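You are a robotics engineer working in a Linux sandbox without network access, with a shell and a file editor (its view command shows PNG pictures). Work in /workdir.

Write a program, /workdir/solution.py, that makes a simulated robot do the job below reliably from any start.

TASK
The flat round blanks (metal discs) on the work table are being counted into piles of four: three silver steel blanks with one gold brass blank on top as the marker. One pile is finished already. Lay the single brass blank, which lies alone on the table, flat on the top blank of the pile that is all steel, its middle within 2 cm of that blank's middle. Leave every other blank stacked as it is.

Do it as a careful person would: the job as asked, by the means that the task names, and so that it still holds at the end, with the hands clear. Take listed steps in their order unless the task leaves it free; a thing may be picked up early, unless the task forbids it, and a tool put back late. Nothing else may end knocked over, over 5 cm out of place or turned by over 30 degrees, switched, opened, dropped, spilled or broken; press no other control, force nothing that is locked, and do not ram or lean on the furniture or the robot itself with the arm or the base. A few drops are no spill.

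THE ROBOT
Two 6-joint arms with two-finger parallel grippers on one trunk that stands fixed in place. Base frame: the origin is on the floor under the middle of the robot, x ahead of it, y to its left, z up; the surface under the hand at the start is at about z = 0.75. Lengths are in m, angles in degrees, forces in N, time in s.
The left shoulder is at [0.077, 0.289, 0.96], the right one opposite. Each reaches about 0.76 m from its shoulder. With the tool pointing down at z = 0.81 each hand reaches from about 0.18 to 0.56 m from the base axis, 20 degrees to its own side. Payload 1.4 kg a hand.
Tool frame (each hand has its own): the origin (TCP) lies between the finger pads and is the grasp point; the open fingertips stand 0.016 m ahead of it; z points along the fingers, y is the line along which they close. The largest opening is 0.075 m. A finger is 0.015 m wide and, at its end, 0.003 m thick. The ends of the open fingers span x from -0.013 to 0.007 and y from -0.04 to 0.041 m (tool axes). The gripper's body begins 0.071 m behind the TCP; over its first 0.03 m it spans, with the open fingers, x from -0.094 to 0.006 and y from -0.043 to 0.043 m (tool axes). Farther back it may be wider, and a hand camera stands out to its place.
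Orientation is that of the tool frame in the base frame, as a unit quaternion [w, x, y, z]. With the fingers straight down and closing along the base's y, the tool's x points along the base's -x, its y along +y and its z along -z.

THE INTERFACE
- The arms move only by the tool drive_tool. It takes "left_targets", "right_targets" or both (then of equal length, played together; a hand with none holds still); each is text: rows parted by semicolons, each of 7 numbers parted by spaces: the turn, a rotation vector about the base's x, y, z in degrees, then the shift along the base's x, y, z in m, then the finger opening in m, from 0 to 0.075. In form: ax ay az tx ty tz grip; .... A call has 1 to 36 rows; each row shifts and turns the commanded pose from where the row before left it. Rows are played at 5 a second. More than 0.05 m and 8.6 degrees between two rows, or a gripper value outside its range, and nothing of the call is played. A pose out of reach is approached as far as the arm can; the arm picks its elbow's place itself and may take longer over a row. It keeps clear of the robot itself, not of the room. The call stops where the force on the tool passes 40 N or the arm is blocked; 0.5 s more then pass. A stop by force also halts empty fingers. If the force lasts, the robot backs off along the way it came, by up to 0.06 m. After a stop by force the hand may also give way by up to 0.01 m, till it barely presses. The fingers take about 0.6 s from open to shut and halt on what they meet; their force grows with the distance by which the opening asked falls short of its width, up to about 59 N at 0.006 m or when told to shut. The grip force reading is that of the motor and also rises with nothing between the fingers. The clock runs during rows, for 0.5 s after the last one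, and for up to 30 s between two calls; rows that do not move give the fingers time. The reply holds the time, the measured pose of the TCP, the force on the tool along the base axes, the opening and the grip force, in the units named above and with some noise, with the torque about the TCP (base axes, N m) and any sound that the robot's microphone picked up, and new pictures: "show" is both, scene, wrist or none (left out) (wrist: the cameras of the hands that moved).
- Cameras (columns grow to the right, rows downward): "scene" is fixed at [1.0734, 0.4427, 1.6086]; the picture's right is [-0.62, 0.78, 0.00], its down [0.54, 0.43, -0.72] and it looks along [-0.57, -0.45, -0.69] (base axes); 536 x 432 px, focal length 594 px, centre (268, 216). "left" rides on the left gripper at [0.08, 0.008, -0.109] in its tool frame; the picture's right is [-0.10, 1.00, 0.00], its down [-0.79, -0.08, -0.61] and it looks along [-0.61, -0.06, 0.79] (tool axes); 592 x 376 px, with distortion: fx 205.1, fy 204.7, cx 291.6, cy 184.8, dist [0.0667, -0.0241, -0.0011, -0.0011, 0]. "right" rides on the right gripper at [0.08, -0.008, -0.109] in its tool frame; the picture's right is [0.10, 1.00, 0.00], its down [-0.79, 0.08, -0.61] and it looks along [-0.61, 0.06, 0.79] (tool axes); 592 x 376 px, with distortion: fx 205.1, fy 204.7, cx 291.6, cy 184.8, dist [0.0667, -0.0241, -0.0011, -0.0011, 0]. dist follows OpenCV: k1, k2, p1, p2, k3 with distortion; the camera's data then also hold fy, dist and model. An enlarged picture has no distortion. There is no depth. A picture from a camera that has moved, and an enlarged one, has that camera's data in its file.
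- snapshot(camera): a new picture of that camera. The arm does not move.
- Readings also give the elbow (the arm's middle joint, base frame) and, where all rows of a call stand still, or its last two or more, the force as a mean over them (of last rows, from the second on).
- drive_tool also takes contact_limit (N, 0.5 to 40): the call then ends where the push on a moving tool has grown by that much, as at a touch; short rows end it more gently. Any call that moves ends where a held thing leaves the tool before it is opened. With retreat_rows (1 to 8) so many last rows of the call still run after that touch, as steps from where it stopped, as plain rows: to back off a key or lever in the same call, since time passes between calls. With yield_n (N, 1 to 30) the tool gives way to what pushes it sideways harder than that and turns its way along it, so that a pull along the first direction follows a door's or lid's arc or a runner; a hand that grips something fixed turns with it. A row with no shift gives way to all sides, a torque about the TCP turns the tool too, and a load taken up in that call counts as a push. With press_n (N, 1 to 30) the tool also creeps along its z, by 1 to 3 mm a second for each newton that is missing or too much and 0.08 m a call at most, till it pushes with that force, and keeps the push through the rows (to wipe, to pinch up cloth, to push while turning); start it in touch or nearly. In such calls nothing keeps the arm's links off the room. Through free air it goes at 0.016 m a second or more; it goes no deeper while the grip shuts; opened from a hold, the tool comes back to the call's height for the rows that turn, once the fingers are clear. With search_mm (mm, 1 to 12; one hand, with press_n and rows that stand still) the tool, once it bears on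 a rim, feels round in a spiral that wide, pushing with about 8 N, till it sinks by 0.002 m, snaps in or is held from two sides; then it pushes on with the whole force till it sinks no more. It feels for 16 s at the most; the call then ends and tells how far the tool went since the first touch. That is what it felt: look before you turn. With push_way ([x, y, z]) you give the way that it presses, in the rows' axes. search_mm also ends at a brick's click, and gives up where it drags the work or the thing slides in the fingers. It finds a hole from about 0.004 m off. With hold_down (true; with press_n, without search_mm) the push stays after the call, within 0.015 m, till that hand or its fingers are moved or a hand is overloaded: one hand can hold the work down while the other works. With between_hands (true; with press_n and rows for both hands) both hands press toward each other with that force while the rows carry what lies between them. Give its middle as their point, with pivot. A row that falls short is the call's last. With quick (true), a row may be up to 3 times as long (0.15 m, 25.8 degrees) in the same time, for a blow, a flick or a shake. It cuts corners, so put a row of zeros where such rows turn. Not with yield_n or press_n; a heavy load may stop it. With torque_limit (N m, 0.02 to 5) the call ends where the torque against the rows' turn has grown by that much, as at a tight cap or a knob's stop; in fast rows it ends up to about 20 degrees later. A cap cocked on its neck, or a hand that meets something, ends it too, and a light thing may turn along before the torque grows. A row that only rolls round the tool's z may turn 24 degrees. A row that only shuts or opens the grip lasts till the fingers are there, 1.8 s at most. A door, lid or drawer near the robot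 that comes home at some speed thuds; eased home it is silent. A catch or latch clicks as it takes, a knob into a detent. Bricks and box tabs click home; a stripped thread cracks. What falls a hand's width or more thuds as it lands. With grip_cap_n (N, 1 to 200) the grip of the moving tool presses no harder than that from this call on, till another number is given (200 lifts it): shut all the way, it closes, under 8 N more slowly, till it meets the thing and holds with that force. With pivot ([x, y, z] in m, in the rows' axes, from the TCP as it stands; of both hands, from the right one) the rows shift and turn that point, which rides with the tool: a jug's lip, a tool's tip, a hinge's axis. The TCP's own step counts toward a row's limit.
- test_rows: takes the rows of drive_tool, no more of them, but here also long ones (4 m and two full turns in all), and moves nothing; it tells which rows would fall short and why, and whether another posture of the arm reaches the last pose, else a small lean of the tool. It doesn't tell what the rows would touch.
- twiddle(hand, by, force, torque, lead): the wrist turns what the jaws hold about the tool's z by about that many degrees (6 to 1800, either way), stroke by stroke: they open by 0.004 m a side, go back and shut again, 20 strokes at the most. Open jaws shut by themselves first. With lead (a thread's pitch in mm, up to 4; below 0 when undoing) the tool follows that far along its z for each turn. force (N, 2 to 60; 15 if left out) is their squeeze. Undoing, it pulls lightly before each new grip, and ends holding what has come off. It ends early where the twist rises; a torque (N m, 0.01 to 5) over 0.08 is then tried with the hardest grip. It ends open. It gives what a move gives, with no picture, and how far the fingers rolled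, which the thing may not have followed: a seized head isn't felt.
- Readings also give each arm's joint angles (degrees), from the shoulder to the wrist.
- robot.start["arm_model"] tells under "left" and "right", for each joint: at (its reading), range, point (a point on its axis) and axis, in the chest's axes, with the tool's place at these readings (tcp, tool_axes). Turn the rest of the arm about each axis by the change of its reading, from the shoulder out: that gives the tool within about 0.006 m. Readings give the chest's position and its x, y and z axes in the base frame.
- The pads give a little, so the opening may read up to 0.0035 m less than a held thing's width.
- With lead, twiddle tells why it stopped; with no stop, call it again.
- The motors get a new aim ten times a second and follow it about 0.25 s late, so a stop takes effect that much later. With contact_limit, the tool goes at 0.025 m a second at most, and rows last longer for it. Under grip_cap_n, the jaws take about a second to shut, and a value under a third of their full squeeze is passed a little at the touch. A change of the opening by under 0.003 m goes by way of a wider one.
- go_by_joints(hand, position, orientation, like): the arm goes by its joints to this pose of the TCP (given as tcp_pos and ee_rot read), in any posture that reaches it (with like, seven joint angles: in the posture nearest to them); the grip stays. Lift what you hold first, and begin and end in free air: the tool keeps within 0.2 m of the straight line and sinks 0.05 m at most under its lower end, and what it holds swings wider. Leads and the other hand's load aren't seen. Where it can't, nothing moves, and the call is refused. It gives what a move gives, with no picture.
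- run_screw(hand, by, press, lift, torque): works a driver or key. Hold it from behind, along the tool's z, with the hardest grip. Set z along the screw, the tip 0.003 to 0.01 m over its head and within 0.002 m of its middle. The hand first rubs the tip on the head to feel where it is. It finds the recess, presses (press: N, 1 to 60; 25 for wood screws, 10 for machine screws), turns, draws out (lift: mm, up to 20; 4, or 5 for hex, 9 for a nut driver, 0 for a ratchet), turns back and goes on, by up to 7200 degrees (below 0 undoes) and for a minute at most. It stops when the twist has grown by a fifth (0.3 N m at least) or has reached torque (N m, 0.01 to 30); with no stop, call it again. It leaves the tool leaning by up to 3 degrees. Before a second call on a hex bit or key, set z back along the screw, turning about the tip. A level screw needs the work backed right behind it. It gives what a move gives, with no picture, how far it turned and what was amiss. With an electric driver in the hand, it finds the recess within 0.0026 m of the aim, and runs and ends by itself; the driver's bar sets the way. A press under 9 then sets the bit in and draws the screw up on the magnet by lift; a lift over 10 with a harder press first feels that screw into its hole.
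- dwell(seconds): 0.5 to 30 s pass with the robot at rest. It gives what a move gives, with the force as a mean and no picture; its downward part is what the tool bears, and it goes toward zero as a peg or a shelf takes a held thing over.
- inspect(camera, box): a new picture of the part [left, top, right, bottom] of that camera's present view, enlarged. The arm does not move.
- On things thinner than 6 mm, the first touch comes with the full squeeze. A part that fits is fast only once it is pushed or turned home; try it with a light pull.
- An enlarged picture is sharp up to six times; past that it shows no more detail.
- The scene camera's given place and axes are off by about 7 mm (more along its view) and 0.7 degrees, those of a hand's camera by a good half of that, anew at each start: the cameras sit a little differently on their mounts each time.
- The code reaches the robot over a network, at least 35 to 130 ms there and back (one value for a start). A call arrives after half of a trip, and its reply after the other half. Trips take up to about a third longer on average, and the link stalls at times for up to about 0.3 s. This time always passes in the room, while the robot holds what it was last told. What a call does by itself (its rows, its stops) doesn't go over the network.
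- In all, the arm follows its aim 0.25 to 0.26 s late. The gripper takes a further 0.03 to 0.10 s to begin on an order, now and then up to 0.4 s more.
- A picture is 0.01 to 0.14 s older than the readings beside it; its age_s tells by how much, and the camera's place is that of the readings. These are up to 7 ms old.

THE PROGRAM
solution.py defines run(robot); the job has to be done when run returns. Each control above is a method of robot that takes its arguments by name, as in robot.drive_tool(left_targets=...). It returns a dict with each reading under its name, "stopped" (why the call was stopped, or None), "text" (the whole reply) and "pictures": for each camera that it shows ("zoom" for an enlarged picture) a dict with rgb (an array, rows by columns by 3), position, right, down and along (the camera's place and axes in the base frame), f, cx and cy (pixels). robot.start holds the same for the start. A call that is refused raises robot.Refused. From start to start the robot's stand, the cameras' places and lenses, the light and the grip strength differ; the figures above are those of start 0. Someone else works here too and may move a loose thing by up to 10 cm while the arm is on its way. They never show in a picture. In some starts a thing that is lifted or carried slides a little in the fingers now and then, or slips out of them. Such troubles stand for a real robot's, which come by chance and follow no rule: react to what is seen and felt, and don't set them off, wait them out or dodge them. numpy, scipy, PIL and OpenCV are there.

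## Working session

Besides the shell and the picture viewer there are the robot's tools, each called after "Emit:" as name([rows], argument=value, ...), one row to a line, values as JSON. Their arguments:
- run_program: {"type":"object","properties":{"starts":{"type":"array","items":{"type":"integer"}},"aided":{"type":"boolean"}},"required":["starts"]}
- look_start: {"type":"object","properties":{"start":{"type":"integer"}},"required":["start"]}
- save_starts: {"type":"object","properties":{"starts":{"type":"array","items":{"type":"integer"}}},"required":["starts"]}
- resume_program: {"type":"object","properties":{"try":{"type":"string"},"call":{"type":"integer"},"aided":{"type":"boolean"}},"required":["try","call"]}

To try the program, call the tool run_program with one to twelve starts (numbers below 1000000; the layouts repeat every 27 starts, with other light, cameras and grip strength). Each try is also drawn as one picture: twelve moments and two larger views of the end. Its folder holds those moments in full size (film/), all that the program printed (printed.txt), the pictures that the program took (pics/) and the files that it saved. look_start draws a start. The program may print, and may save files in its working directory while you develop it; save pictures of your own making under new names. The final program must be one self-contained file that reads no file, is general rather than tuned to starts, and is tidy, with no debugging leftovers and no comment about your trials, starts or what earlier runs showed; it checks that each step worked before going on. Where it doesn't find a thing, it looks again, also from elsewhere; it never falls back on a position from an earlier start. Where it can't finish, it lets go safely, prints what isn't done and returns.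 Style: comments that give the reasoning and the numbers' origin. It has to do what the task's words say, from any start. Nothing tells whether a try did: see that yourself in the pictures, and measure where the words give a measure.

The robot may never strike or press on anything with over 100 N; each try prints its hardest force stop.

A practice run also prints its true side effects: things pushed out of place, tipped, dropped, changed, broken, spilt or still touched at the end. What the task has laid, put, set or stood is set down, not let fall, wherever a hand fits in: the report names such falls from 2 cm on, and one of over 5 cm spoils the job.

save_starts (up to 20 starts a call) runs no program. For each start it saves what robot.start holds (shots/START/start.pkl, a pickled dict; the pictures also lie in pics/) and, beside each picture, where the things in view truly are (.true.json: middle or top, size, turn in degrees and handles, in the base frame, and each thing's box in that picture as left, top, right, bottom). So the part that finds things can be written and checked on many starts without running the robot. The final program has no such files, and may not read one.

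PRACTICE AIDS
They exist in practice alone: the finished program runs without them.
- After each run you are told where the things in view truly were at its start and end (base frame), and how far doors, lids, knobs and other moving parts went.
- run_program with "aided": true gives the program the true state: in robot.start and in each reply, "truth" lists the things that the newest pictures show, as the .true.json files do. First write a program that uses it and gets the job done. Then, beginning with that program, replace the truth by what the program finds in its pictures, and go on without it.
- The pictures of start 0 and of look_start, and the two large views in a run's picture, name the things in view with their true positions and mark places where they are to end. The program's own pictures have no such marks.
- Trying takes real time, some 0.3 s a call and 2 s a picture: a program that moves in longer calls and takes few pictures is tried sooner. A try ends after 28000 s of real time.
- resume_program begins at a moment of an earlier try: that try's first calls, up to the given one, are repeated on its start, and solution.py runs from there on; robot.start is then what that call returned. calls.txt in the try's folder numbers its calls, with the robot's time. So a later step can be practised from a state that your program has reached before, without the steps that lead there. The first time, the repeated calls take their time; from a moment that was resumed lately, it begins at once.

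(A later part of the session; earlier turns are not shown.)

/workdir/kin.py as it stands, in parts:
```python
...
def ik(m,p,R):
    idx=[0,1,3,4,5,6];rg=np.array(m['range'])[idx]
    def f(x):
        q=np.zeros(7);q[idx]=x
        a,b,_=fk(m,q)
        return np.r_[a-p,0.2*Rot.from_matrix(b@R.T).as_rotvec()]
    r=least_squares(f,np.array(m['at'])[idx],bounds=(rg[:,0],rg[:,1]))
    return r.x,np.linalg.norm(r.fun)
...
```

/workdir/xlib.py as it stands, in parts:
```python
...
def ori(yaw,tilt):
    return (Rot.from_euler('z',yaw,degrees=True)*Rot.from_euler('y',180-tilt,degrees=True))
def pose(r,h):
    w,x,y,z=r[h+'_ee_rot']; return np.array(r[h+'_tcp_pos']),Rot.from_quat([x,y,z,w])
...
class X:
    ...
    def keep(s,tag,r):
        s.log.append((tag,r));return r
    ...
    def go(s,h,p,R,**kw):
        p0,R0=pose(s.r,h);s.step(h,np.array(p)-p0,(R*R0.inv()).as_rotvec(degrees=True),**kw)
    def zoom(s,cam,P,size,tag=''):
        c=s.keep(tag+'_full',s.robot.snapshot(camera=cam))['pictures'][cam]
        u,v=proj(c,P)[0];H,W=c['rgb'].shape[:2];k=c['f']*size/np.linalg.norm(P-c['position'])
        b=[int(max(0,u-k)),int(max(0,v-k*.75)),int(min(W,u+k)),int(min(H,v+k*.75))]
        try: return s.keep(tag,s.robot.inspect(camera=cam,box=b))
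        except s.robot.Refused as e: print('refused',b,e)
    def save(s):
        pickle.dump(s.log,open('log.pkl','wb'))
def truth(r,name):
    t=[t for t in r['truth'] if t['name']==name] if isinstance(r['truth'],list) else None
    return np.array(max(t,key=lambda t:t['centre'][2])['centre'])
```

View /workdir/runs/003_start0/film.png

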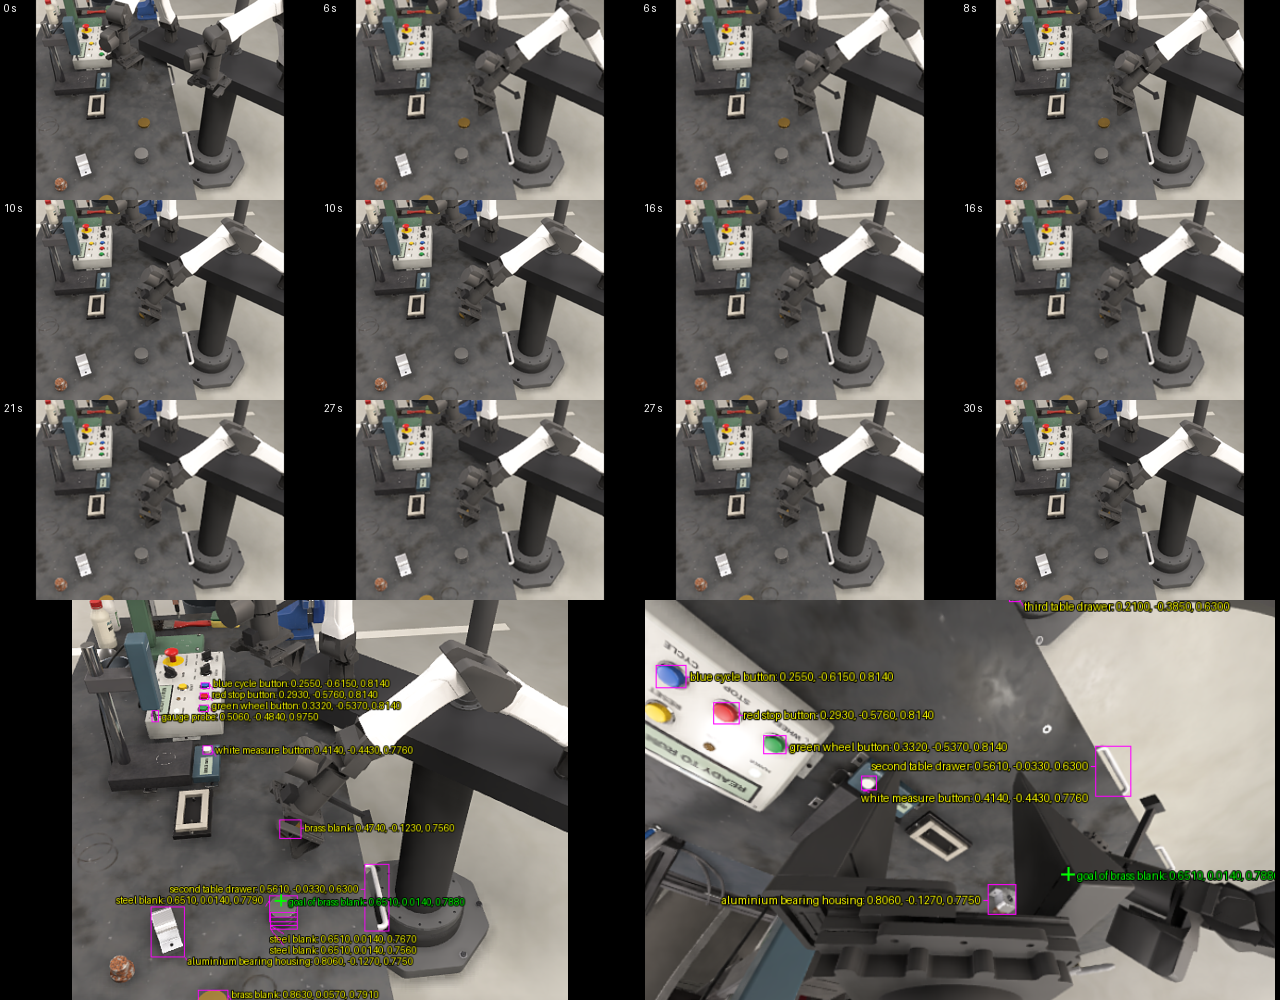

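```bash
cd /workdir; cat > mont.py <<'E'
import sys
from PIL import Image
out,cols,w=sys.argv[1],int(sys.argv[2]),int(sys.argv[3]);fs=sys.argv[4:]
ims=[Image.open(f).convert('RGB') for f in fs];ims=[i.resize((w,int(i.height*w/i.width)),Image.LANCZOS) for i in ims]
h=max(i.height for i in ims);im=Image.new('RGB',(w*cols,h*((len(ims)+cols-1)//cols)))
for k,i in enumerate(ims): im.paste(i,(k%cols*w,k//cols*h))
im.save(out)
E
cd runs/003_start0/pics; cat 008_zoom.json; echo; cat 007_left.json; python3 -c "
from PIL import Image
for f in ['008','010','014']: print(Image.open(f+'_zoom.png').size)"; python3 /workdir/mont.py /workdir/m0.png 2 640 007_left.png 008_zoom.png 013_left.png 014_zoom.png 010_zoom.png 016_zoom.png
```

```text
{"position": [0.3751, 0.0386, 0.884], "right": [0.7066, 0.7044, 0.0666], "down": [0.0759, -0.1691, 0.9827], "along": [0.7035, -0.6894, -0.173], "f": 855.3, "cx": 302.0, "cy": 564.6, "age_s": 0.051}
{"position": [0.3751, 0.0386, 0.884], "right": [0.7066, 0.7044, 0.0666], "down": [0.0759, -0.1691, 0.9827], "along": [0.7035, -0.6894, -0.173], "f": 205.1, "cx": 291.6, "cy": 184.8, "fy": 204.7, "dist": [0.0667, -0.0241, -0.0011, -0.0011, 0], "model": "radial", "age_s": 0.048}(592, 380)
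(536, 432)
(592, 380)
```

View /workdir/m0.png

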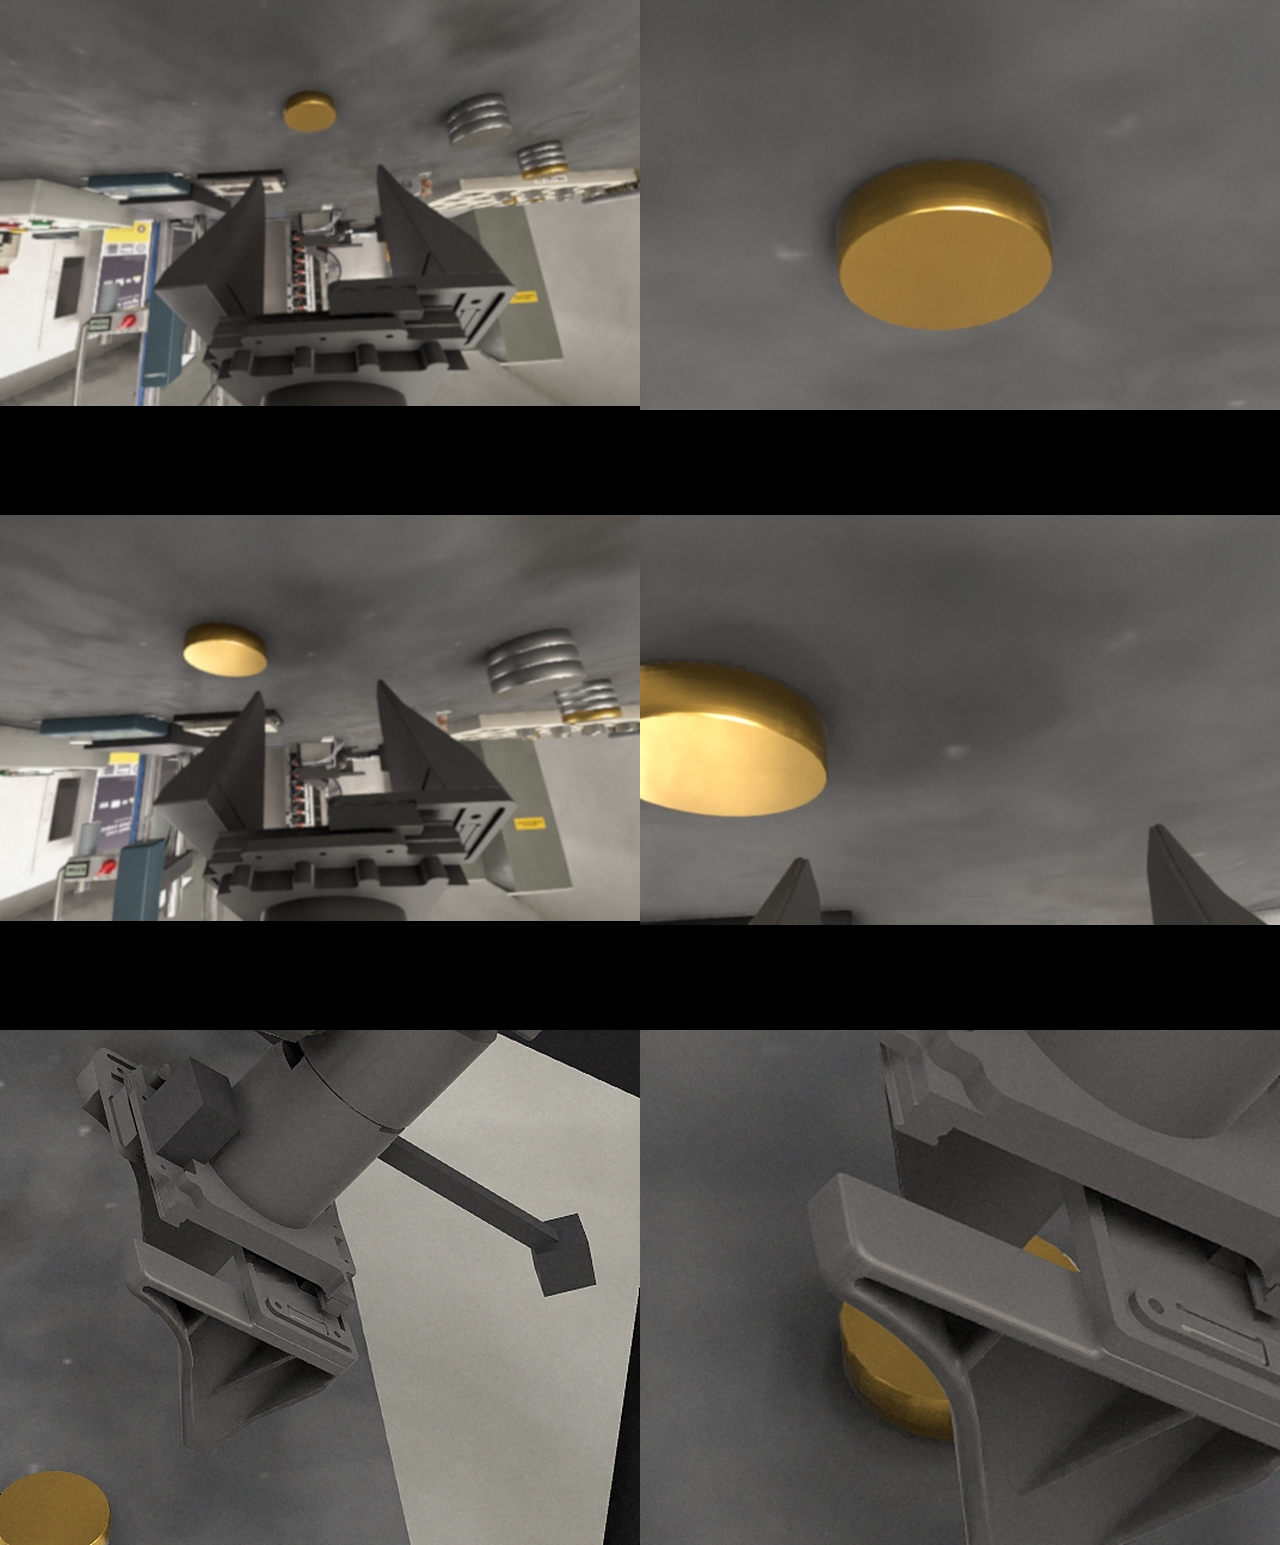

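```bash
cd /workdir; cat > v0.py <<'E'
from xlib import *
from scipy.optimize import least_squares
RAD,TH=0.025,0.0117
def normpts(c,uv):
    uv=np.asarray(uv,float).reshape(-1,1,2)
    K=np.array([[c['f'],0,c['cx']],[0,c.get('fy',c['f']),c['cy']],[0,0,1]])
    return cv2.undistortPoints(uv,K,np.array(c.get('dist',np.zeros(5)),float))[:,0]
def gold(c):
    im=cv2.GaussianBlur(c['rgb'].astype(np.float32),(0,0),1.0)
    s=im.sum(2)+15
    y=(im[...,0]-im[...,2])/s
    y-=np.median(y)
    m=(y>0.11)
    n,lab,st,_=cv2.connectedComponentsWithStats(m.astype(np.uint8))
    k=1+np.argmax(st[1:,4]);return lab==k
def rim(C,n,h,r=RAD,k=96):
    a=np.cross(n,[1,0,0]);a/=np.linalg.norm(a);b=np.cross(n,a);t=np.linspace(0,2*np.pi,k,endpoint=False)[:,None]
    return C+h*n+r*(np.cos(t)*a+np.sin(t)*b)
def fit(c,m):
    cs,_=cv2.findContours(m.astype(np.uint8),cv2.RETR_EXTERNAL,cv2.CHAIN_APPROX_NONE)
    P=normpts(c,np.vstack(cs)[:,0])
    t=np.linspace(0,2*np.pi,48,endpoint=False);D=np.c_[np.cos(t),np.sin(t)]
    h=(P@D.T).max(0)+0.4/c['f']
    A=np.array([c['right'],c['down'],c['along']])
    mid=P.mean(0);w=(h[:24]+h[24:]).max();C0=c['position']+A.T@np.r_[mid,1]*2*RAD/w
    def f(x):
        n=np.r_[x[3:5],1];n/=np.linalg.norm(n)
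        Q=(np.vstack([rim(x[:3],n,TH/2,RAD-.0006),rim(x[:3],n,TH/2-.0006),rim(x[:3],n,-TH/2+.0006),rim(x[:3],n,-TH/2,RAD-.0006)])-c['position'])@A.T
        return ((Q[:,:2]/Q[:,2:]@D.T).max(0)-h)*2*RAD/w*1000
    r=least_squares(f,np.r_[C0,0,0],loss='soft_l1',f_scale=.2,x_scale=[.001]*3+[.02]*2)
    n=np.r_[r.x[3:5],1];n/=np.linalg.norm(n)
    return r.x[:3],n,np.sqrt(np.mean(r.fun**2))
if __name__=='__main__':
  for tag,r in pickle.load(open('runs/003_start0/log.pkl','rb')):
    if tag.startswith('zl'):
        c=list(r['pictures'].values())[0]
        if 'full' in tag:
            c=dict(c);c['rgb']=c['rgb'].copy();c['rgb'][150:]=80;c['rgb'][:,400:]=80
        C,n,e=fit(c,gold(c))
        T=np.array([t['centre'] for t in r['truth'] if t['name']=='brass blank' and t['centre'][2]<.77][0])
        Q=Rot.align_vectors([[0,0,1]],[n])[0];p=pose(r,'left')[0]
        print(tag,C,np.degrees(n[:2]),round(e,2),'true',T,'true tcp - read',T-Q.apply(C-p)-p)
E
python3 v0.py
```

```text
Traceback (most recent call last):
  File "/workdir/v0.py", line 41, in <module>
    Q=Rot.align_vectors([[0,0,1]],[n])[0];p=pose(r,'left')[0]
                                            ~~~~^^^^^^^^^^
  File "/workdir/xlib.py", line 7, in pose
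    w,x,y,z=r[h+'_ee_rot']; return np.array(r[h+'_tcp_pos']),Rot.from_quat([x,y,z,w])
            ~^^^^^^^^^^^^^
KeyError: 'left_ee_rot'
```

```bash
cd /workdir; python3 - <<'E'
import re
s=open('v0.py').read()
s=s.replace("    if tag.startswith('zl'):","    if 'left_ee_rot' in r: last=r\n    if tag.startswith('zl'):").replace("pose(r,'left')","pose(last,'left')")
open('v0.py','w').write(s)
import pickle
for tag,r in pickle.load(open('runs/003_start0/log.pkl','rb')):
    if tag=='zl': print(r.keys(),r['text']);break
E
python3 v0.py
```

```text
dict_keys(['stopped', 'text', '4.17 times; it has an f, cx and cy of its own', 'truth', 'pictures']) 4.17 times; it has an f, cx and cy of its own
zl_full [ 0.5159 -0.0992  0.7654] [-1.8673  2.2325] 0.34 true [ 0.516 -0.092  0.756] true tcp - read [ 0.0031  0.0035 -0.0063]
zl [ 0.5183 -0.1011  0.7636] [-2.6973  2.2914] 0.23 true [ 0.516 -0.092  0.756] true tcp - read [ 0.0022  0.0052 -0.0036]
zl_full [ 0.474  -0.1308  0.7617] [-3.4757  2.5962] 0.3 true [ 0.474 -0.123  0.756] true tcp - read [ 0.0026  0.0058 -0.0059]
zl [ 0.4826 -0.1438  0.754 ] [-7.201   7.6691] 1.56 true [ 0.474 -0.123  0.756] true tcp - read [-0.0018  0.0136  0.0056]
zl_full [ 0.4762 -0.129   0.7591] [ 1.7544 -8.5798] 0.81 true [ 0.474 -0.123  0.756] true tcp - read [-0.0032  0.0111 -0.0098]
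zl [ 0.483  -0.1403  0.7556] [-8.7578  4.631 ] 1.55 true [ 0.474 -0.123  0.756] true tcp - read [-0.0027  0.014  -0.    ]
```

```bash
cd /workdir; python3 - <<'E'
a=open('xlib.py').read();b=open('v0.py').read().split("if __name__")[0].replace("from xlib import *\n","")
main='''
def lone(r):
    t=[t['centre'] for t in r['truth'] if t['name']=='brass blank' and t['centre'][0]<.75]
    return np.array(t[0]) if t else None
def run(robot):
    x=X(robot);h='left'
    B=truth(robot.start,'brass blank');S=truth(robot.start,'steel blank')
    if B[0]>.75: B=lone(robot.start)
    x.go('right',[0.27,-0.30,1.0],ori(0,0),tag='park')
    p,R=pose(x.r,h);x.cmd=[p,R]
    st=x.step
    def step(h,dp,dr=np.zeros(3),**kw):
        st(h,dp,dr,**kw);x.cmd=[x.cmd[0]+dp,Rot.from_rotvec(dr,degrees=True)*x.cmd[1]];x.r['cmd']=(x.cmd[0],x.cmd[1].as_quat())
    x.step=step
    def yawto(P): return np.degrees(np.arctan2(P[1]-.3,P[0]-.06))
    def un(P): y=np.radians(yawto(P));return np.array([np.cos(y),np.sin(y),0])
    tilt=30+(np.hypot(S[0]-.06,S[1]-.3)-.61)/.004+2
    def see(P,tag,size=.06):
        r=x.zoom(h,P,size,tag);c=r['pictures']['zoom'];C,n,e=fit(c,gold(c));print('  seen',tag,C,np.degrees(n[:2]),round(e,2),'true',lone(r));return C,n
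    x.go(h,B-.05*un(B)+[0,0,.09],ori(yawto(B),tilt),tag='hover')
    C,n=see(B,'b_far',.09)
    x.zoom(h,S,.07,'p_side')
    p,R=pose(x.r,h);x.zoom(h,p+R.apply([0,0,.012]),.065,'tips')
    for i,hh in enumerate([.03,.03,.016]):
        Q=Rot.align_vectors([n],[[0,0,1]])[0];R=Q*ori(yawto(C),tilt)
        x.go(h,C+Q.apply(-(.02 if i<2 else 0)*un(C)+[0,0,hh])-R.apply([0,0,.016]),R,tag='near',sp=.015)
        r=x.keep('chk',robot.snapshot(camera=h));Bt=lone(r)
        if Bt is not None and np.linalg.norm(Bt-B)>.01: print('MOVED',Bt-B);C=C+Bt-B;B=Bt;continue
        C,n=see(C,'b_near')
    for hh in [.016,.016,0,-.003,-.004]:
        Q=Rot.align_vectors([n],[[0,0,1]])[0];R=Q*ori(yawto(C),tilt)
        T=C+Q.apply(.003*un(C)+[0,0,hh])-R.apply([0,0,.016]);print('  aim',T)
        x.go(h,T,R,tag='down',sp=.006)
        if hh>.01: C,n=see(C,'b_near')
    see(C,'b_low');x.zoom('scene',C,.06,'s_low')
    x.grip[h]=0;x.step(h,np.zeros(3),hold=4,tag='shut');see(C,'b_shut')
    p,R=pose(x.r,h);hold=R.inv().apply(C-p)
    x.step(h,np.array([0,0,.025]),sp=.01,tag='lift')
    p,R=pose(x.r,h);C,n2=see(p+R.apply(hold),'b_lift');hold=R.inv().apply(C-p)
    Q=Rot.align_vectors([n],[[0,0,1]])[0];R=Q*ori(yawto(S),tilt)
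    x.step(h,np.array([0,0,.03]),sp=.01,tag='lift')
    for back,up,tag in [(.06,.03,'p_back'),(0,.03,'p_over'),(0,.022,'p_over')]:
        T=S-back*un(S)+[0,0,up]-R.apply(hold);print('  aim',T)
        x.go(h,T,R,sp=.015,tag='carry');x.zoom(h,S,.07,tag)
        p,Rm=pose(x.r,h);see(p+Rm.apply(hold),'b_held')
    x.zoom('scene',S,.06,'s_over')
    for i in range(6):
        x.step(h,np.array([0,0,-.003]),tag='set');x.zoom(h,S,.06,'p_set') if i%2 else None
    x.grip[h]=.075;x.step(h,np.zeros(3),hold=3,tag='open');x.zoom(h,S,.06,'p_open')
    x.step(h,-.05*un(S)+[0,0,.06],sp=.015,tag='away');x.zoom(h,S,.07,'p_done');x.zoom('scene',S,.06,'s_done')
    x.save()
'''
open('solution.py','w').write(a+b+main)
E
```

```text
(no output)
```

Emit:
run_program(starts=[0,13,14], aided=true)

```text
start 0: the program ran to its end; ended at 39 s after 77 calls; force stops 0; side effects: none; picture: runs/004_start0/film.png
truly, at the start (base frame, m): brass blank middle [0.516, -0.092, 0.756], turned -135.0 degrees; steel blank middle [0.651, 0.014, 0.779], turned -135.0 degrees; white measure button middle [0.414, -0.443, 0.776], slid to -0.0 (shut 0.0, open 0.004); gauge probe middle [0.506, -0.484, 0.975], slid to 0.0 (shut 0.0, open 0.11); green wheel button middle [0.332, -0.537, 0.814], slid to -0.0 (shut 0.0, open 0.004); third table drawer middle [0.21, -0.385, 0.63], slid to 0.0 (shut 0.0, open 0.34); steel blank middle [0.651, 0.014, 0.767], turned -135.0 degrees; steel blank middle [0.651, 0.014, 0.756], turned -135.0 degrees; second table drawer middle [0.561, -0.033, 0.63], slid to 0.0 (shut 0.0, open 0.34); yellow reset button middle [0.296, -0.657, 0.814], slid to -0.0 (shut 0.0, open 0.004)
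truly, at the end (base frame, m): brass blank middle [0.655, 0.013, 0.791], turned -120.0 degrees; steel blank middle [0.651, 0.014, 0.779], turned -135.0 degrees; steel blank middle [0.651, 0.014, 0.767], turned -135.0 degrees; steel blank middle [0.651, 0.014, 0.756], turned -135.0 degrees; second table drawer middle [0.561, -0.033, 0.63], slid to 0.0 (shut 0.0, open 0.34); brass blank middle [0.863, 0.057, 0.791], turned -135.0 degrees; steel blank middle [0.863, 0.057, 0.779], turned -135.0 degrees; steel blank middle [0.863, 0.057, 0.767], turned -135.0 degrees; aluminium bearing housing middle [0.806, -0.127, 0.775], turned -117.0 degrees; steel blank middle [0.863, 0.057, 0.756], turned -135.0 degrees; gauge probe middle [0.506, -0.484, 0.975], slid to 0.0 (shut 0.0, open 0.11); white measure button middle [0.414, -0.443, 0.776], slid to -0.0 (shut 0.0, open 0.004); green wheel button middle [0.332, -0.537, 0.814], slid to -0.0 (shut 0.0, open 0.004); red stop button middle [0.293, -0.576, 0.814], slid to -0.0 (shut 0.0, open 0.004); rusty spigot middle [0.905, -0.127, 0.765], turned -135.0 degrees; blue cycle button middle [0.255, -0.615, 0.814], slid to -0.0 (shut 0.0, open 0.004)
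truly, parts that move: white measure button slides from 0 (shut) to 4 (open) mm: -0 at the start, -0 to -0 on the way, -0 at the end; gauge probe slides from 0 (shut) to 110 (open) mm: 0 at the start, 0 to 0 on the way, 0 at the end; green wheel button slides from 0 (shut) to 4 (open) mm: -0 at the start, -0 to -0 on the way, -0 at the end; third table drawer slides from 0 (shut) to 340 (open) mm: 0 at the start, 0 to 0 on the way, 0 at the end; second table drawer slides from 0 (shut) to 340 (open) mm: 0 at the start, 0 to 0 on the way, 0 at the end; yellow reset button slides from 0 (shut) to 4 (open) mm: -0 at the start, -0 to -0 on the way, -0 at the end; red stop button slides from 0 (shut) to 4 (open) mm: -0 at the start, -0 to -0 on the way, -0 at the end; blue cycle button slides from 0 (shut) to 4 (open) mm: -0 at the start, -0 to -0 on the way, -0 at the end
, 79.8, -4.5, 89.9, 0.1] 
  seen b_low [ 0.5173 -0.0987  0.7619] [-1.9308  2.1635] 0.18 true [ 0.516 -0.092  0.756]
shut t 17.6 [ 0.5139 -0.0957  0.7737] tilt 48.0 roll -0.1 F [-4.0, 3.6, 2.6] w 0.0484 59.2 q [41.0, 56.8, 0.0, 79.9, -4.7, 89.8, 0.0] 
  seen b_shut [ 0.5182 -0.0965  0.7619] [-1.6512  1.666 ] 0.23 true [ 0.518 -0.09   0.756]
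lift t 19.2 [ 0.5087 -0.091   0.7762] tilt 46.1 roll -0.2 F [2.6, -3.1, -3.4] w 0.0484 59.5 q [41.0, 55.9, 0.0, 79.8, -1.8, 89.8, 0.0] 
  seen b_lift [ 0.5124 -0.0913  0.7643] [-1.9043  1.0382] 0.37 true [ 0.512 -0.085  0.757]
lift t 20.8 [ 0.4993 -0.0827  0.7905] tilt 42.8 roll -0.2 F [2.0, -2.1, -3.7] w 0.0484 59.1 q [41.0, 53.0, 0.0, 79.7, 4.4, 89.8, 0.0] 
  aim [0.5933 0.0397 0.8209]
carry t 23.8 [0.5896 0.0374 0.817 ] tilt 46.2 roll -0.7 F [-2.5, 1.0, -4.3] w 0.0484 59.0 q [26.2, 50.3, 0.0, 80.2, 3.3, 89.5, 0.6] 
  seen b_held [0.5947 0.0373 0.8052] [-0.1525  0.9333] 0.25 true [0.592 0.04  0.799]
  aim [0.6473 0.0136 0.8209]
carry t 25.8 [0.6522 0.0097 0.8412] tilt 49.0 roll -1.1 F [-9.3, 3.9, -1.1] w 0.0484 59.1 q [25.9, 64.6, 0.0, 48.6, 17.9, 89.3, 0.8] 
  seen b_held [0.6582 0.0095 0.8289] [-2.1549  2.1456] 0.25 true [0.655 0.012 0.823]
  aim [0.6473 0.0136 0.8129]
carry t 27.4 [0.6478 0.0119 0.813 ] tilt 46.8 roll -1.1 F [1.5, -1.0, -0.1] w 0.0484 59.0 q [25.8, 66.9, 0.0, 49.1, 17.2, 89.1, 0.8] 
  seen b_held [0.6521 0.0124 0.8009] [-10.0587   7.0091] 0.67 true [0.65  0.015 0.795]
set t 28.8 [0.6476 0.0122 0.8116] tilt 46.8 roll -1.1 F [1.2, -0.7, -0.6] w 0.0484 59.2 q [25.8, 67.0, 0.0, 49.4, 16.8, 89.1, 0.8] 
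set t 29.8 [0.6476 0.0122 0.8095] tilt 46.8 roll -1.1 F [0.4, -0.5, -0.3] w 0.0484 59.2 q [25.8, 67.1, 0.0, 49.7, 16.3, 89.1, 0.8] 
set t 30.9 [0.6489 0.0114 0.8092] tilt 47.4 roll -1.1 F [1.2, -1.3, 1.0] w 0.0484 58.8 q [25.8, 67.1, 0.0, 50.0, 15.4, 89.1, 0.8] 
set t 31.9 [0.65   0.0112 0.809 ] tilt 47.7 roll -1.2 F [-1.4, 0.6, 0.8] w 0.0484 58.7 q [25.8, 67.2, 0.0, 50.2, 14.8, 89.1, 0.8] 
set t 33.0 [0.6505 0.011  0.8087] tilt 48.0 roll -1.2 F [-5.9, 1.8, 0.9] w 0.0484 58.9 q [25.8, 67.2, 0.0, 50.3, 14.6, 89.1, 0.8] 
set t 34.0 [0.6523 0.0104 0.8084] tilt 48.5 roll -1.3 F [-4.7, 1.8, 1.4] w 0.0484 59.3 q [25.8, 67.4, 0.0, 50.3, 13.8, 89.1, 0.8] 
open t 36.5 [0.6517 0.0092 0.8092] tilt 48.5 roll -1.1 F [1.1, -0.2, 0.0] w 0.0749 0.0 q [25.9, 67.4, 0.0, 50.2, 13.9, 89.2, 0.8] 
away t 38.6 [0.6084 0.032  0.8546] tilt 47.9 roll -1.3 F [10.4, -5.9, -2.9] w 0.0749 0.0 q [25.7, 50.1, 0.0, 72.4, 9.6, 89.0, 0.8]

start 13: the program ran to its end; ended at 40 s after 77 calls; force stops 0; side effects: none; picture: runs/004_start13/film.png
truly, at the start (base frame, m): brass blank middle [0.481, -0.057, 0.756], turned -135.0 degrees; steel blank middle [0.615, 0.049, 0.779], turned -135.0 degrees; gauge probe middle [0.47, -0.449, 0.975], slid to 0.0 (shut 0.0, open 0.11); white measure button middle [0.379, -0.407, 0.776], slid to -0.0 (shut 0.0, open 0.004); green wheel button middle [0.297, -0.502, 0.814], slid to -0.0 (shut 0.0, open 0.004); steel blank middle [0.615, 0.049, 0.767], turned -135.0 degrees; steel blank middle [0.615, 0.049, 0.756], turned -135.0 degrees; red stop button middle [0.258, -0.541, 0.814], slid to -0.0 (shut 0.0, open 0.004); third table drawer middle [0.174, -0.349, 0.63], slid to 0.0 (shut 0.0, open 0.34); second table drawer middle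 [0.526, 0.002, 0.63], slid to 0.0 (shut 0.0, open 0.34)
truly, at the end (base frame, m): brass blank middle [0.619, 0.051, 0.791], turned -118.0 degrees; steel blank middle [0.615, 0.049, 0.779], turned -135.0 degrees; steel blank middle [0.615, 0.049, 0.767], turned -135.0 degrees; steel blank middle [0.615, 0.049, 0.756], turned -135.0 degrees; second table drawer middle [0.526, 0.002, 0.63], slid to 0.0 (shut 0.0, open 0.34); gauge probe middle [0.47, -0.449, 0.975], slid to 0.0 (shut 0.0, open 0.11); brass blank middle [0.827, 0.092, 0.791], turned -135.0 degrees; steel blank middle [0.827, 0.092, 0.779], turned -135.0 degrees; steel blank middle [0.827, 0.092, 0.767], turned -135.0 degrees; aluminium bearing housing middle [0.771, -0.092, 0.775], turned -117.0 degrees; white measure button middle [0.379, -0.407, 0.776], slid to -0.0 (shut 0.0, open 0.004); steel blank middle [0.827, 0.092, 0.756], turned -135.0 degrees; green wheel button middle [0.297, -0.502, 0.814], slid to -0.0 (shut 0.0, open 0.004); red stop button middle [0.258, -0.541, 0.814], slid to -0.0 (shut 0.0, open 0.004); blue cycle button middle [0.219, -0.58, 0.814], slid to -0.0 (shut 0.0, open 0.004); rusty spigot middle [0.87, -0.092, 0.765], turned -135.0 degrees
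truly, parts that move: gauge probe slides from 0 (shut) to 110 (open) mm: 0 at the start, 0 to 0 on the way, 0 at the end; white measure button slides from 0 (shut) to 4 (open) mm: -0 at the start, -0 to -0 on the way, -0 at the end; green wheel button slides from 0 (shut) to 4 (open) mm: -0 at the start, -0 to -0 on the way, -0 at the end; red stop button slides from 0 (shut) to 4 (open) mm: -0 at the start, -0 to -0 on the way, -0 at the end; third table drawer slides from 0 (shut) to 340 (open) mm: 0 at the start, 0 to 0 on the way, 0 at the end; second table drawer slides from 0 (shut) to 340 (open) mm: 0 at the start, 0 to 0 on the way, 0 at the end; blue cycle button slides from 0 (shut) to 4 (open) mm: -0 at the start, -0 to -0 on the way, -0 at the end; yellow reset button slides from 0 (shut) to 4 (open) mm: -0 at the start, -0 to -0 on the way, -0 at the end
.7, 0.0, 80.8, 11.4, 87.1, 0.8] 
  seen b_low [ 0.478  -0.0643  0.7587] [-0.3049  4.1728] 0.21 true [ 0.481 -0.057  0.756]
shut t 18.5 [ 0.476  -0.0629  0.7732] tilt 35.6 roll -2.9 F [0.5, 1.3, 4.7] w 0.0484 54.2 q [40.1, 52.7, 0.0, 81.1, 10.7, 87.0, 0.8] 
  seen b_shut [ 0.4794 -0.0627  0.7591] [-0.5451  4.0213] 0.26 true [ 0.482 -0.055  0.756]
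lift t 20.1 [ 0.4711 -0.0587  0.7751] tilt 34.1 roll -2.9 F [0.8, 0.4, -2.6] w 0.0484 54.2 q [40.1, 52.1, 0.0, 81.0, 13.0, 87.0, 0.8] 
  seen b_lift [ 0.474  -0.0583  0.7609] [0.2194 3.0238] 0.28 true [ 0.477 -0.051  0.756]
lift t 21.8 [ 0.4612 -0.0511  0.7937] tilt 31.1 roll -3.0 F [0.3, 1.2, -3.8] w 0.0484 54.3 q [40.2, 49.3, 0.0, 80.2, 19.5, 87.0, 0.8] 
  aim [0.5578 0.0727 0.8232]
carry t 24.9 [0.5562 0.0645 0.8276] tilt 34.7 roll -3.7 F [-4.9, 2.5, -2.8] w 0.0484 54.3 q [24.2, 47.1, 0.0, 77.4, 20.9, 86.6, 1.7] 
  seen b_held [0.5595 0.0658 0.8135] [-0.5025  3.8148] 0.26 true [0.558 0.069 0.81 ]
  aim [0.6125 0.048  0.8232]
carry t 27.0 [0.618  0.0479 0.8323] tilt 35.2 roll -3.7 F [-8.7, 3.4, -1.9] w 0.0484 54.4 q [23.2, 64.7, 0.0, 43.5, 36.8, 86.4, 1.3] 
  seen b_held [0.6216 0.049  0.8182] [-0.7581  3.8528] 0.28 true [0.619 0.052 0.814]
  aim [0.6125 0.048  0.8152]
carry t 28.7 [0.6096 0.0499 0.8101] tilt 33.3 roll -3.8 F [4.0, -1.2, -1.1] w 0.0484 54.0 q [23.4, 65.3, 0.0, 46.6, 35.0, 86.4, 1.4] 
  seen b_held [0.6126 0.0511 0.7955] [0.6201 3.2424] 0.3 true [0.611 0.055 0.792]
set t 30.4 [0.6096 0.0498 0.8098] tilt 33.3 roll -3.8 F [-1.2, 0.4, -1.2] w 0.0484 54.0 q [23.4, 65.3, 0.0, 46.6, 34.9, 86.4, 1.4] 
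set t 31.4 [0.6099 0.0498 0.8096] tilt 33.5 roll -4.0 F [-7.0, 3.1, -1.1] w 0.0484 53.7 q [23.3, 65.3, 0.0, 46.7, 34.8, 86.1, 1.2] 
set t 32.6 [0.6115 0.0495 0.8092] tilt 33.7 roll -3.9 F [-7.4, 2.2, -1.1] w 0.0484 53.9 q [23.3, 65.6, 0.0, 46.4, 34.6, 86.1, 1.2] 
set t 33.7 [0.6133 0.0485 0.8092] tilt 34.3 roll -3.9 F [1.4, -0.5, 0.0] w 0.0484 53.7 q [23.3, 65.6, 0.0, 46.4, 33.9, 86.1, 1.2] 
set t 34.9 [0.6149 0.0478 0.8086] tilt 34.6 roll -3.9 F [-1.7, 0.8, 1.5] w 0.0484 53.9 q [23.3, 65.7, 0.0, 46.6, 33.3, 86.1, 1.2] 
set t 35.8 [0.6175 0.0469 0.8084] tilt 35.3 roll -3.8 F [3.4, -2.6, 1.2] w 0.0484 53.6 q [23.3, 65.8, 0.0, 46.8, 32.3, 86.1, 1.2] 
open t 37.6 [0.6173 0.0469 0.8082] tilt 35.3 roll -3.8 F [-1.9, 1.3, 1.5] w 0.0749 0.0 q [23.3, 65.7, 0.0, 46.9, 32.3, 86.2, 1.2] 
away t 39.9 [0.5716 0.0671 0.8565] tilt 34.4 roll -3.9 F [6.3, -3.2, -1.4] w 0.0749 0.1 q [23.2, 48.4, 0.0, 68.1, 29.3, 86.1, 1.2]

start 14: the program ran to its end; ended at 39 s after 77 calls; force stops 0; side effects: none; picture: runs/004_start14/film.png
truly, at the start (base frame, m): brass blank middle [0.516, -0.021, 0.756], turned -135.0 degrees; steel blank middle [0.651, 0.085, 0.779], turned -135.0 degrees; white measure button middle [0.414, -0.372, 0.776], slid to -0.0 (shut 0.0, open 0.004); gauge probe middle [0.506, -0.414, 0.975], slid to 0.0 (shut 0.0, open 0.11); green wheel button middle [0.332, -0.467, 0.814], slid to -0.0 (shut 0.0, open 0.004); third table drawer middle [0.21, -0.314, 0.63], slid to 0.0 (shut 0.0, open 0.34); second table drawer middle [0.561, 0.038, 0.63], slid to 0.0 (shut 0.0, open 0.34); steel blank middle [0.651, 0.085, 0.767], turned -135.0 degrees; steel blank middle [0.651, 0.085, 0.756], turned -135.0 degrees
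truly, at the end (base frame, m): brass blank middle [0.645, 0.081, 0.791], turned -120.0 degrees; steel blank middle [0.651, 0.085, 0.779], turned -135.0 degrees; steel blank middle [0.651, 0.085, 0.767], turned -135.0 degrees; steel blank middle [0.651, 0.085, 0.756], turned -135.0 degrees; second table drawer middle [0.561, 0.038, 0.63], slid to 0.0 (shut 0.0, open 0.34); green wheel button middle [0.332, -0.467, 0.814], slid to -0.0 (shut 0.0, open 0.004); aluminium bearing housing middle [0.806, -0.057, 0.775], turned -117.0 degrees; brass blank middle [0.863, 0.127, 0.791], turned -135.0 degrees; steel blank middle [0.863, 0.127, 0.779], turned -135.0 degrees; white measure button middle [0.414, -0.372, 0.776], slid to -0.0 (shut 0.0, open 0.004); steel blank middle [0.863, 0.127, 0.767], turned -135.0 degrees; red stop button middle [0.293, -0.506, 0.814], slid to -0.0 (shut 0.0, open 0.004); steel blank middle [0.863, 0.127, 0.756], turned -135.0 degrees; blue cycle button middle [0.255, -0.544, 0.814], slid to -0.0 (shut 0.0, open 0.004); yellow reset button middle [0.296, -0.586, 0.814], slid to -0.0 (shut 0.0, open 0.004); rusty spigot middle [0.905, -0.057, 0.765], turned -135.0 degrees
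truly, parts that move: white measure button slides from 0 (shut) to 4 (open) mm: -0 at the start, -0 to -0 on the way, -0 at the end; gauge probe slides from 0 (shut) to 110 (open) mm: 0 at the start, 0 to 0 on the way, 0 at the end; green wheel button slides from 0 (shut) to 4 (open) mm: -0 at the start, -0 to -0 on the way, -0 at the end; third table drawer slides from 0 (shut) to 340 (open) mm: 0 at the start, 0 to 0 on the way, 0 at the end; second table drawer slides from 0 (shut) to 340 (open) mm: 0 at the start, 0 to 0 on the way, 0 at the end; red stop button slides from 0 (shut) to 4 (open) mm: -0 at the start, -0 to -0 on the way, -0 at the end; blue cycle button slides from 0 (shut) to 4 (open) mm: -0 at the start, -0 to -0 on the way, -0 at the end; yellow reset button slides from 0 (shut) to 4 (open) mm: -0 at the start, -0 to -0 on the way, -0 at the end
0.0, 81.5, 7.5, 89.8, 0.2] 
  seen b_low [ 0.5221 -0.0193  0.7507] [ 0.6543 -0.1858] 0.2 true [ 0.516 -0.021  0.756]
shut t 18.3 [ 0.5202 -0.0163  0.7635] tilt 37.3 roll -0.1 F [-1.9, 2.0, 3.7] w 0.0483 55.7 q [34.5, 54.1, 0.0, 81.7, 6.9, 90.0, 0.1] 
  seen b_shut [ 0.5248 -0.0151  0.751 ] [ 0.5392 -0.5221] 0.24 true [ 0.519 -0.017  0.756]
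lift t 19.9 [ 0.5137 -0.0117  0.7653] tilt 35.3 roll -0.0 F [1.1, -0.3, -3.7] w 0.0483 55.6 q [34.5, 53.4, 0.0, 81.5, 9.8, 90.0, 0.1] 
  seen b_lift [ 0.5179 -0.0104  0.7527] [ 1.3692 -1.4001] 0.27 true [ 0.512 -0.012  0.757]
lift t 21.5 [ 0.5039 -0.0046  0.785 ] tilt 32.5 roll -0.1 F [-0.5, 0.7, -4.1] w 0.0483 55.7 q [34.4, 50.2, 0.0, 81.3, 16.0, 90.0, 0.2] 
  aim [0.5907 0.1033 0.8216]
carry t 24.3 [0.5908 0.0966 0.8282] tilt 37.0 roll -0.1 F [-2.9, -0.7, -2.6] w 0.0483 55.4 q [21.0, 49.7, 0.0, 73.6, 19.7, 90.1, 0.3] 
  seen b_held [0.5958 0.0988 0.8157] [ 1.1581 -0.1866] 0.25 true [0.588 0.094 0.821]
  aim [0.6471 0.0828 0.8216]
carry t 26.3 [0.6526 0.081  0.8345] tilt 37.5 roll -0.5 F [-1.3, 0.1, -0.4] w 0.0483 55.2 q [20.2, 70.1, 0.0, 33.2, 39.2, 89.9, 0.7] 
  seen b_held [0.6585 0.0822 0.8232] [-3.3375  4.1033] 0.91 true [0.65  0.079 0.827]
  aim [0.6471 0.0828 0.8136]
carry t 27.9 [0.6449 0.0839 0.8079] tilt 35.5 roll -0.4 F [-4.1, 1.4, -2.1] w 0.0483 55.6 q [20.2, 70.0, 0.0, 38.6, 35.8, 89.9, 0.5] 
  seen b_held [0.649  0.0863 0.794 ] [-4.4996  5.9353] 1.04 true [0.641 0.082 0.8  ]
set t 29.5 [0.6451 0.0839 0.808 ] tilt 35.7 roll -0.4 F [-0.5, 0.3, -0.2] w 0.0483 55.9 q [20.2, 69.9, 0.0, 38.9, 35.5, 89.9, 0.5] 
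set t 30.4 [0.6449 0.0841 0.805 ] tilt 35.7 roll -0.4 F [-6.5, 1.0, -0.6] w 0.0483 55.9 q [20.2, 70.1, 0.0, 39.0, 35.2, 89.9, 0.5] 
set t 31.6 [0.6448 0.0837 0.8011] tilt 35.5 roll -0.4 F [-4.2, 2.0, -0.7] w 0.0483 55.5 q [20.2, 70.6, 0.0, 38.9, 35.0, 89.9, 0.5] 
set t 32.6 [0.6449 0.0833 0.7991] tilt 35.7 roll -0.4 F [-2.6, 1.2, 0.3] w 0.0483 55.6 q [20.2, 70.6, 0.0, 39.4, 34.4, 89.9, 0.5] 
set t 33.7 [0.6464 0.0831 0.7987] tilt 36.0 roll -0.4 F [-3.3, 0.5, 0.0] w 0.0483 55.4 q [20.2, 70.6, 0.0, 39.8, 33.7, 89.9, 0.5] 
set t 34.7 [0.6474 0.0825 0.7985] tilt 36.3 roll -0.4 F [-2.5, 1.0, 1.4] w 0.0483 55.5 q [20.3, 70.6, 0.0, 39.8, 33.3, 89.9, 0.6] 
open t 36.9 [0.6466 0.0819 0.7985] tilt 36.3 roll -0.4 F [-0.3, 1.1, 0.4] w 0.0749 0.1 q [20.3, 70.6, 0.0, 39.9, 33.3, 89.9, 0.6] 
away t 39.1 [0.6044 0.0987 0.8506] tilt 36.8 roll -0.5 F [5.7, -2.4, 0.5] w 0.0749 0.1 q [20.2, 51.2, 0.0, 65.4, 26.6, 89.8, 0.5]
```

```bash
cd /workdir; cat > an1.py <<'E'
from kin import *
import sys
np.set_printoptions(precision=2,suppress=True,linewidth=160,sign=' ',floatmode='fixed')
idx=[0,1,3,4,5,6]
for f in sys.argv[1:]:
    L=pickle.load(open(f+'/log.pkl','rb'));m=L[0][1]['arm_model']['left'];print(f);prev=None
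    for tag,r in L:
        if 'cmd' in r:
            qc,e=ik(m,r['cmd'][0],Rot.from_quat(r['cmd'][1]).as_matrix());q=np.array(r['left_joint angles'])[idx]
            w,x,y,z=r['left_ee_rot'];q2,_=ik(m,np.array(r['left_tcp_pos']),Rot.from_quat([x,y,z,w]).as_matrix())
            if tag!='set': print('%-6s'%tag,'e',qc-q,'dq',np.sign((q-prev).round(1)).astype(int) if prev is not None else '','%.4f'%e if e>1e-4 else '','%.2f'%abs(q2-q).max())
            prev=q
E
python3 an1.py runs/004_start0 runs/004_start13 runs/004_start14 | sed 's/  */ /g'
```

```text
runs/004_start0
hover e [ 0.39 0.63 -0.35 -0.42 -0.10 -0.10] dq 0.13
near e [ 0.15 0.77 -0.50 -0.19 -0.17 -0.26] dq [ 1 1 -1 -1 -1 -1] 0.09
near e [ 0.06 0.74 -0.43 0.40 -0.18 0.05] dq [ 0 0 0 -1 0 -1] 0.15
near e [ 0.09 1.03 -0.97 0.65 -0.12 0.04] dq [-1 1 -1 1 0 1] 0.06
down e [-0.02 0.96 -1.05 0.87 -0.22 0.03] dq [ 0 1 -1 1 0 0] 0.11
down e [-0.03 0.78 -0.45 0.37 -0.26 0.02] dq [-1 1 -1 1 0 0] 0.10
down e [-0.16 0.86 0.05 -0.91 -0.40 0.08] dq [ 0 1 0 -1 0 0] 0.07
down e [-0.17 0.85 0.37 -0.44 -0.34 -0.03] dq [-1 1 1 -1 -1 1] 0.15
down e [-0.16 1.04 0.48 0.20 -0.40 -0.14] dq [ 0 0 1 -1 1 0] 0.05
shut e [-0.06 1.04 0.38 0.40 -0.30 -0.04] dq [-1 0 1 -1 -1 -1] 0.21
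lift e [-0.06 -1.25 0.23 0.94 -0.30 -0.04] dq [ 0 -1 -1 1 0 0] 0.04
lift e [-0.06 -1.78 -0.75 -0.75 -0.30 -0.04] dq [ 0 -1 -1 1 0 0] 0.14
carry e [-0.15 -1.81 -1.02 -1.24 -0.27 0.21] dq [-1 -1 1 -1 -1 1] 0.14
carry e [-0.28 0.25 -1.16 -1.15 -0.40 0.07] dq [-1 1 -1 1 -1 1] 0.08
carry e [-0.29 -0.20 -0.06 -1.79 -0.24 -0.10] dq [-1 1 1 -1 -1 0] 0.12
open e [-0.39 0.83 -0.02 -1.17 -0.34 -0.10] dq [ 1 0 -1 1 1 0] 0.09
away e [-0.22 -0.99 0.44 -0.40 -0.16 -0.12] dq [-1 -1 1 -1 -1 0] 0.09
runs/004_start13
hover e [-0.10 0.57 -0.46 0.01 -0.40 -0.30] dq 0.10
near e [-0.36 0.77 -0.45 0.16 -0.54 0.02] dq [-1 1 -1 -1 -1 -1] 0.10
near e [-0.21 0.77 -0.32 0.02 -0.33 0.29] dq [-1 1 -1 1 -1 1] 0.05
near e [-0.07 1.28 -1.04 0.72 0.07 0.31] dq [ 1 1 -1 1 0 1] 0.10
down e [ 0.09 1.01 -0.77 0.58 0.33 0.37] dq [ 1 1 -1 1 0 0] 0.18
down e [ 0.37 0.75 -0.28 0.24 0.47 0.22] dq [ 1 0 -1 1 1 0] 0.11
down e [ 0.32 0.79 0.20 -0.30 0.43 0.15] dq [ 1 1 0 -1 1 1] 0.08
down e [ 0.30 0.96 0.56 -0.75 0.10 0.06] dq [ 0 1 1 -1 1 1] 0.19
down e [ 0.16 1.27 0.84 -1.05 -0.19 0.05] dq [ 0 0 0 -1 -1 -1] 0.11
shut e [ 0.16 1.27 0.54 -0.35 -0.09 0.05] dq [ 0 0 1 -1 -1 0] 0.05
lift e [ 0.16 -1.07 -0.17 1.09 -0.09 0.05] dq [ 0 -1 -1 1 0 0] 0.11
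lift e [ 0.06 -1.35 -1.12 -0.57 -0.09 0.05] dq [ 1 -1 -1 1 0 0] 0.07
carry e [-0.40 -0.81 -1.14 -0.48 -0.16 0.00] dq [-1 -1 -1 1 -1 1] 0.04
carry e [-0.16 -0.15 -0.79 -0.46 -0.28 0.04] dq [-1 1 -1 1 -1 -1] 0.25
carry e [-0.20 -0.41 -1.14 -0.57 -0.44 -0.14] dq [ 1 1 1 -1 0 1] 0.07
open e [-0.10 0.22 0.68 -1.02 -0.24 0.06] dq [ 0 -1 1 0 1 0] 0.07
away e [-0.12 -1.30 1.08 -0.79 -0.21 -0.04] dq [-1 -1 1 -1 -1 0] 0.11
runs/004_start14
hover e [ 0.14 0.88 0.40 -1.01 -0.10 -0.30] dq 0.27
near e [-0.20 0.70 -0.48 -0.43 -0.16 -0.49] dq [-1 1 -1 -1 -1 -1] 0.08
near e [-0.32 0.51 0.05 -0.10 -0.22 -0.32] dq [-1 1 -1 1 0 -1] 0.07
near e [-0.14 0.67 -0.34 0.24 -0.17 -0.09] dq [-1 1 -1 1 -1 -1] 0.07
down e [-0.02 0.77 -0.64 0.59 -0.31 0.12] dq [ 1 1 -1 1 1 1] 0.05
down e [ 0.04 0.79 -0.44 0.43 -0.18 0.23] dq [ 1 0 -1 1 -1 1] 0.13
down e [ 0.13 0.67 0.13 -0.56 0.01 0.10] dq [ 1 1 1 -1 0 1] 0.14
down e [ 0.06 0.57 1.06 -1.21 -0.01 -0.11] dq [ 1 1 0 -1 1 0] 0.08
down e [ 0.02 0.91 1.10 -0.95 -0.11 -0.20] dq [ 0 -1 1 -1 1 0] 0.07
shut e [ 0.02 0.91 0.90 -0.35 -0.31 -0.10] dq [ 0 0 1 -1 1 -1] 0.11
lift e [ 0.02 -1.48 0.56 0.38 -0.31 -0.10] dq [ 0 -1 -1 1 0 0] 0.10
lift e [ 0.12 -1.57 -0.67 -1.10 -0.31 -0.20] dq [-1 -1 -1 1 0 1] 0.09
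carry e [-0.28 -0.83 -0.57 -1.18 -0.18 0.21] dq [-1 -1 -1 1 1 1] 0.13
carry e [-0.17 -0.87 2.14 -2.58 -0.19 -0.18] dq [-1 1 -1 1 -1 1] 0.23
carry e [-0.11 -0.76 0.89 -2.06 -0.12 -0.29] dq [ 0 -1 1 -1 0 -1] 0.15
open e [-0.21 -0.37 1.75 -2.70 -0.12 -0.39] dq [ 0 0 1 0 0 0] 0.44
away e [-0.10 -1.21 1.21 -0.72 -0.01 -0.28] dq [-1 -1 1 -1 -1 -1] 0.09
```

```bash
cd /workdir; cat > ml.py <<'E'
import sys,pickle,numpy as np,cv2
out,cols,w=sys.argv[1],int(sys.argv[2]),int(sys.argv[3]);tags=sys.argv[4].split(',');ims=[]
for f in sys.argv[5:]:
    L=pickle.load(open(f+'/log.pkl','rb'))
    for t in tags:
        r=[r for tag,r in L if tag==t][-1];im=list(r['pictures'].values())[0]['rgb']
        ims.append(cv2.resize(im,(w,int(w*.64)),interpolation=cv2.INTER_AREA))
while len(ims)%cols: ims.append(0*ims[0])
cv2.imwrite(out,np.vstack([np.hstack(ims[i:i+cols]) for i in range(0,len(ims),cols)])[...,::-1])
E
python3 ml.py m0.png 4 390 p_side,tips,b_shut,p_back,p_over,p_set,p_done,s_done runs/004_start0 runs/004_start13 runs/004_start14
```

```text
(no output)
```

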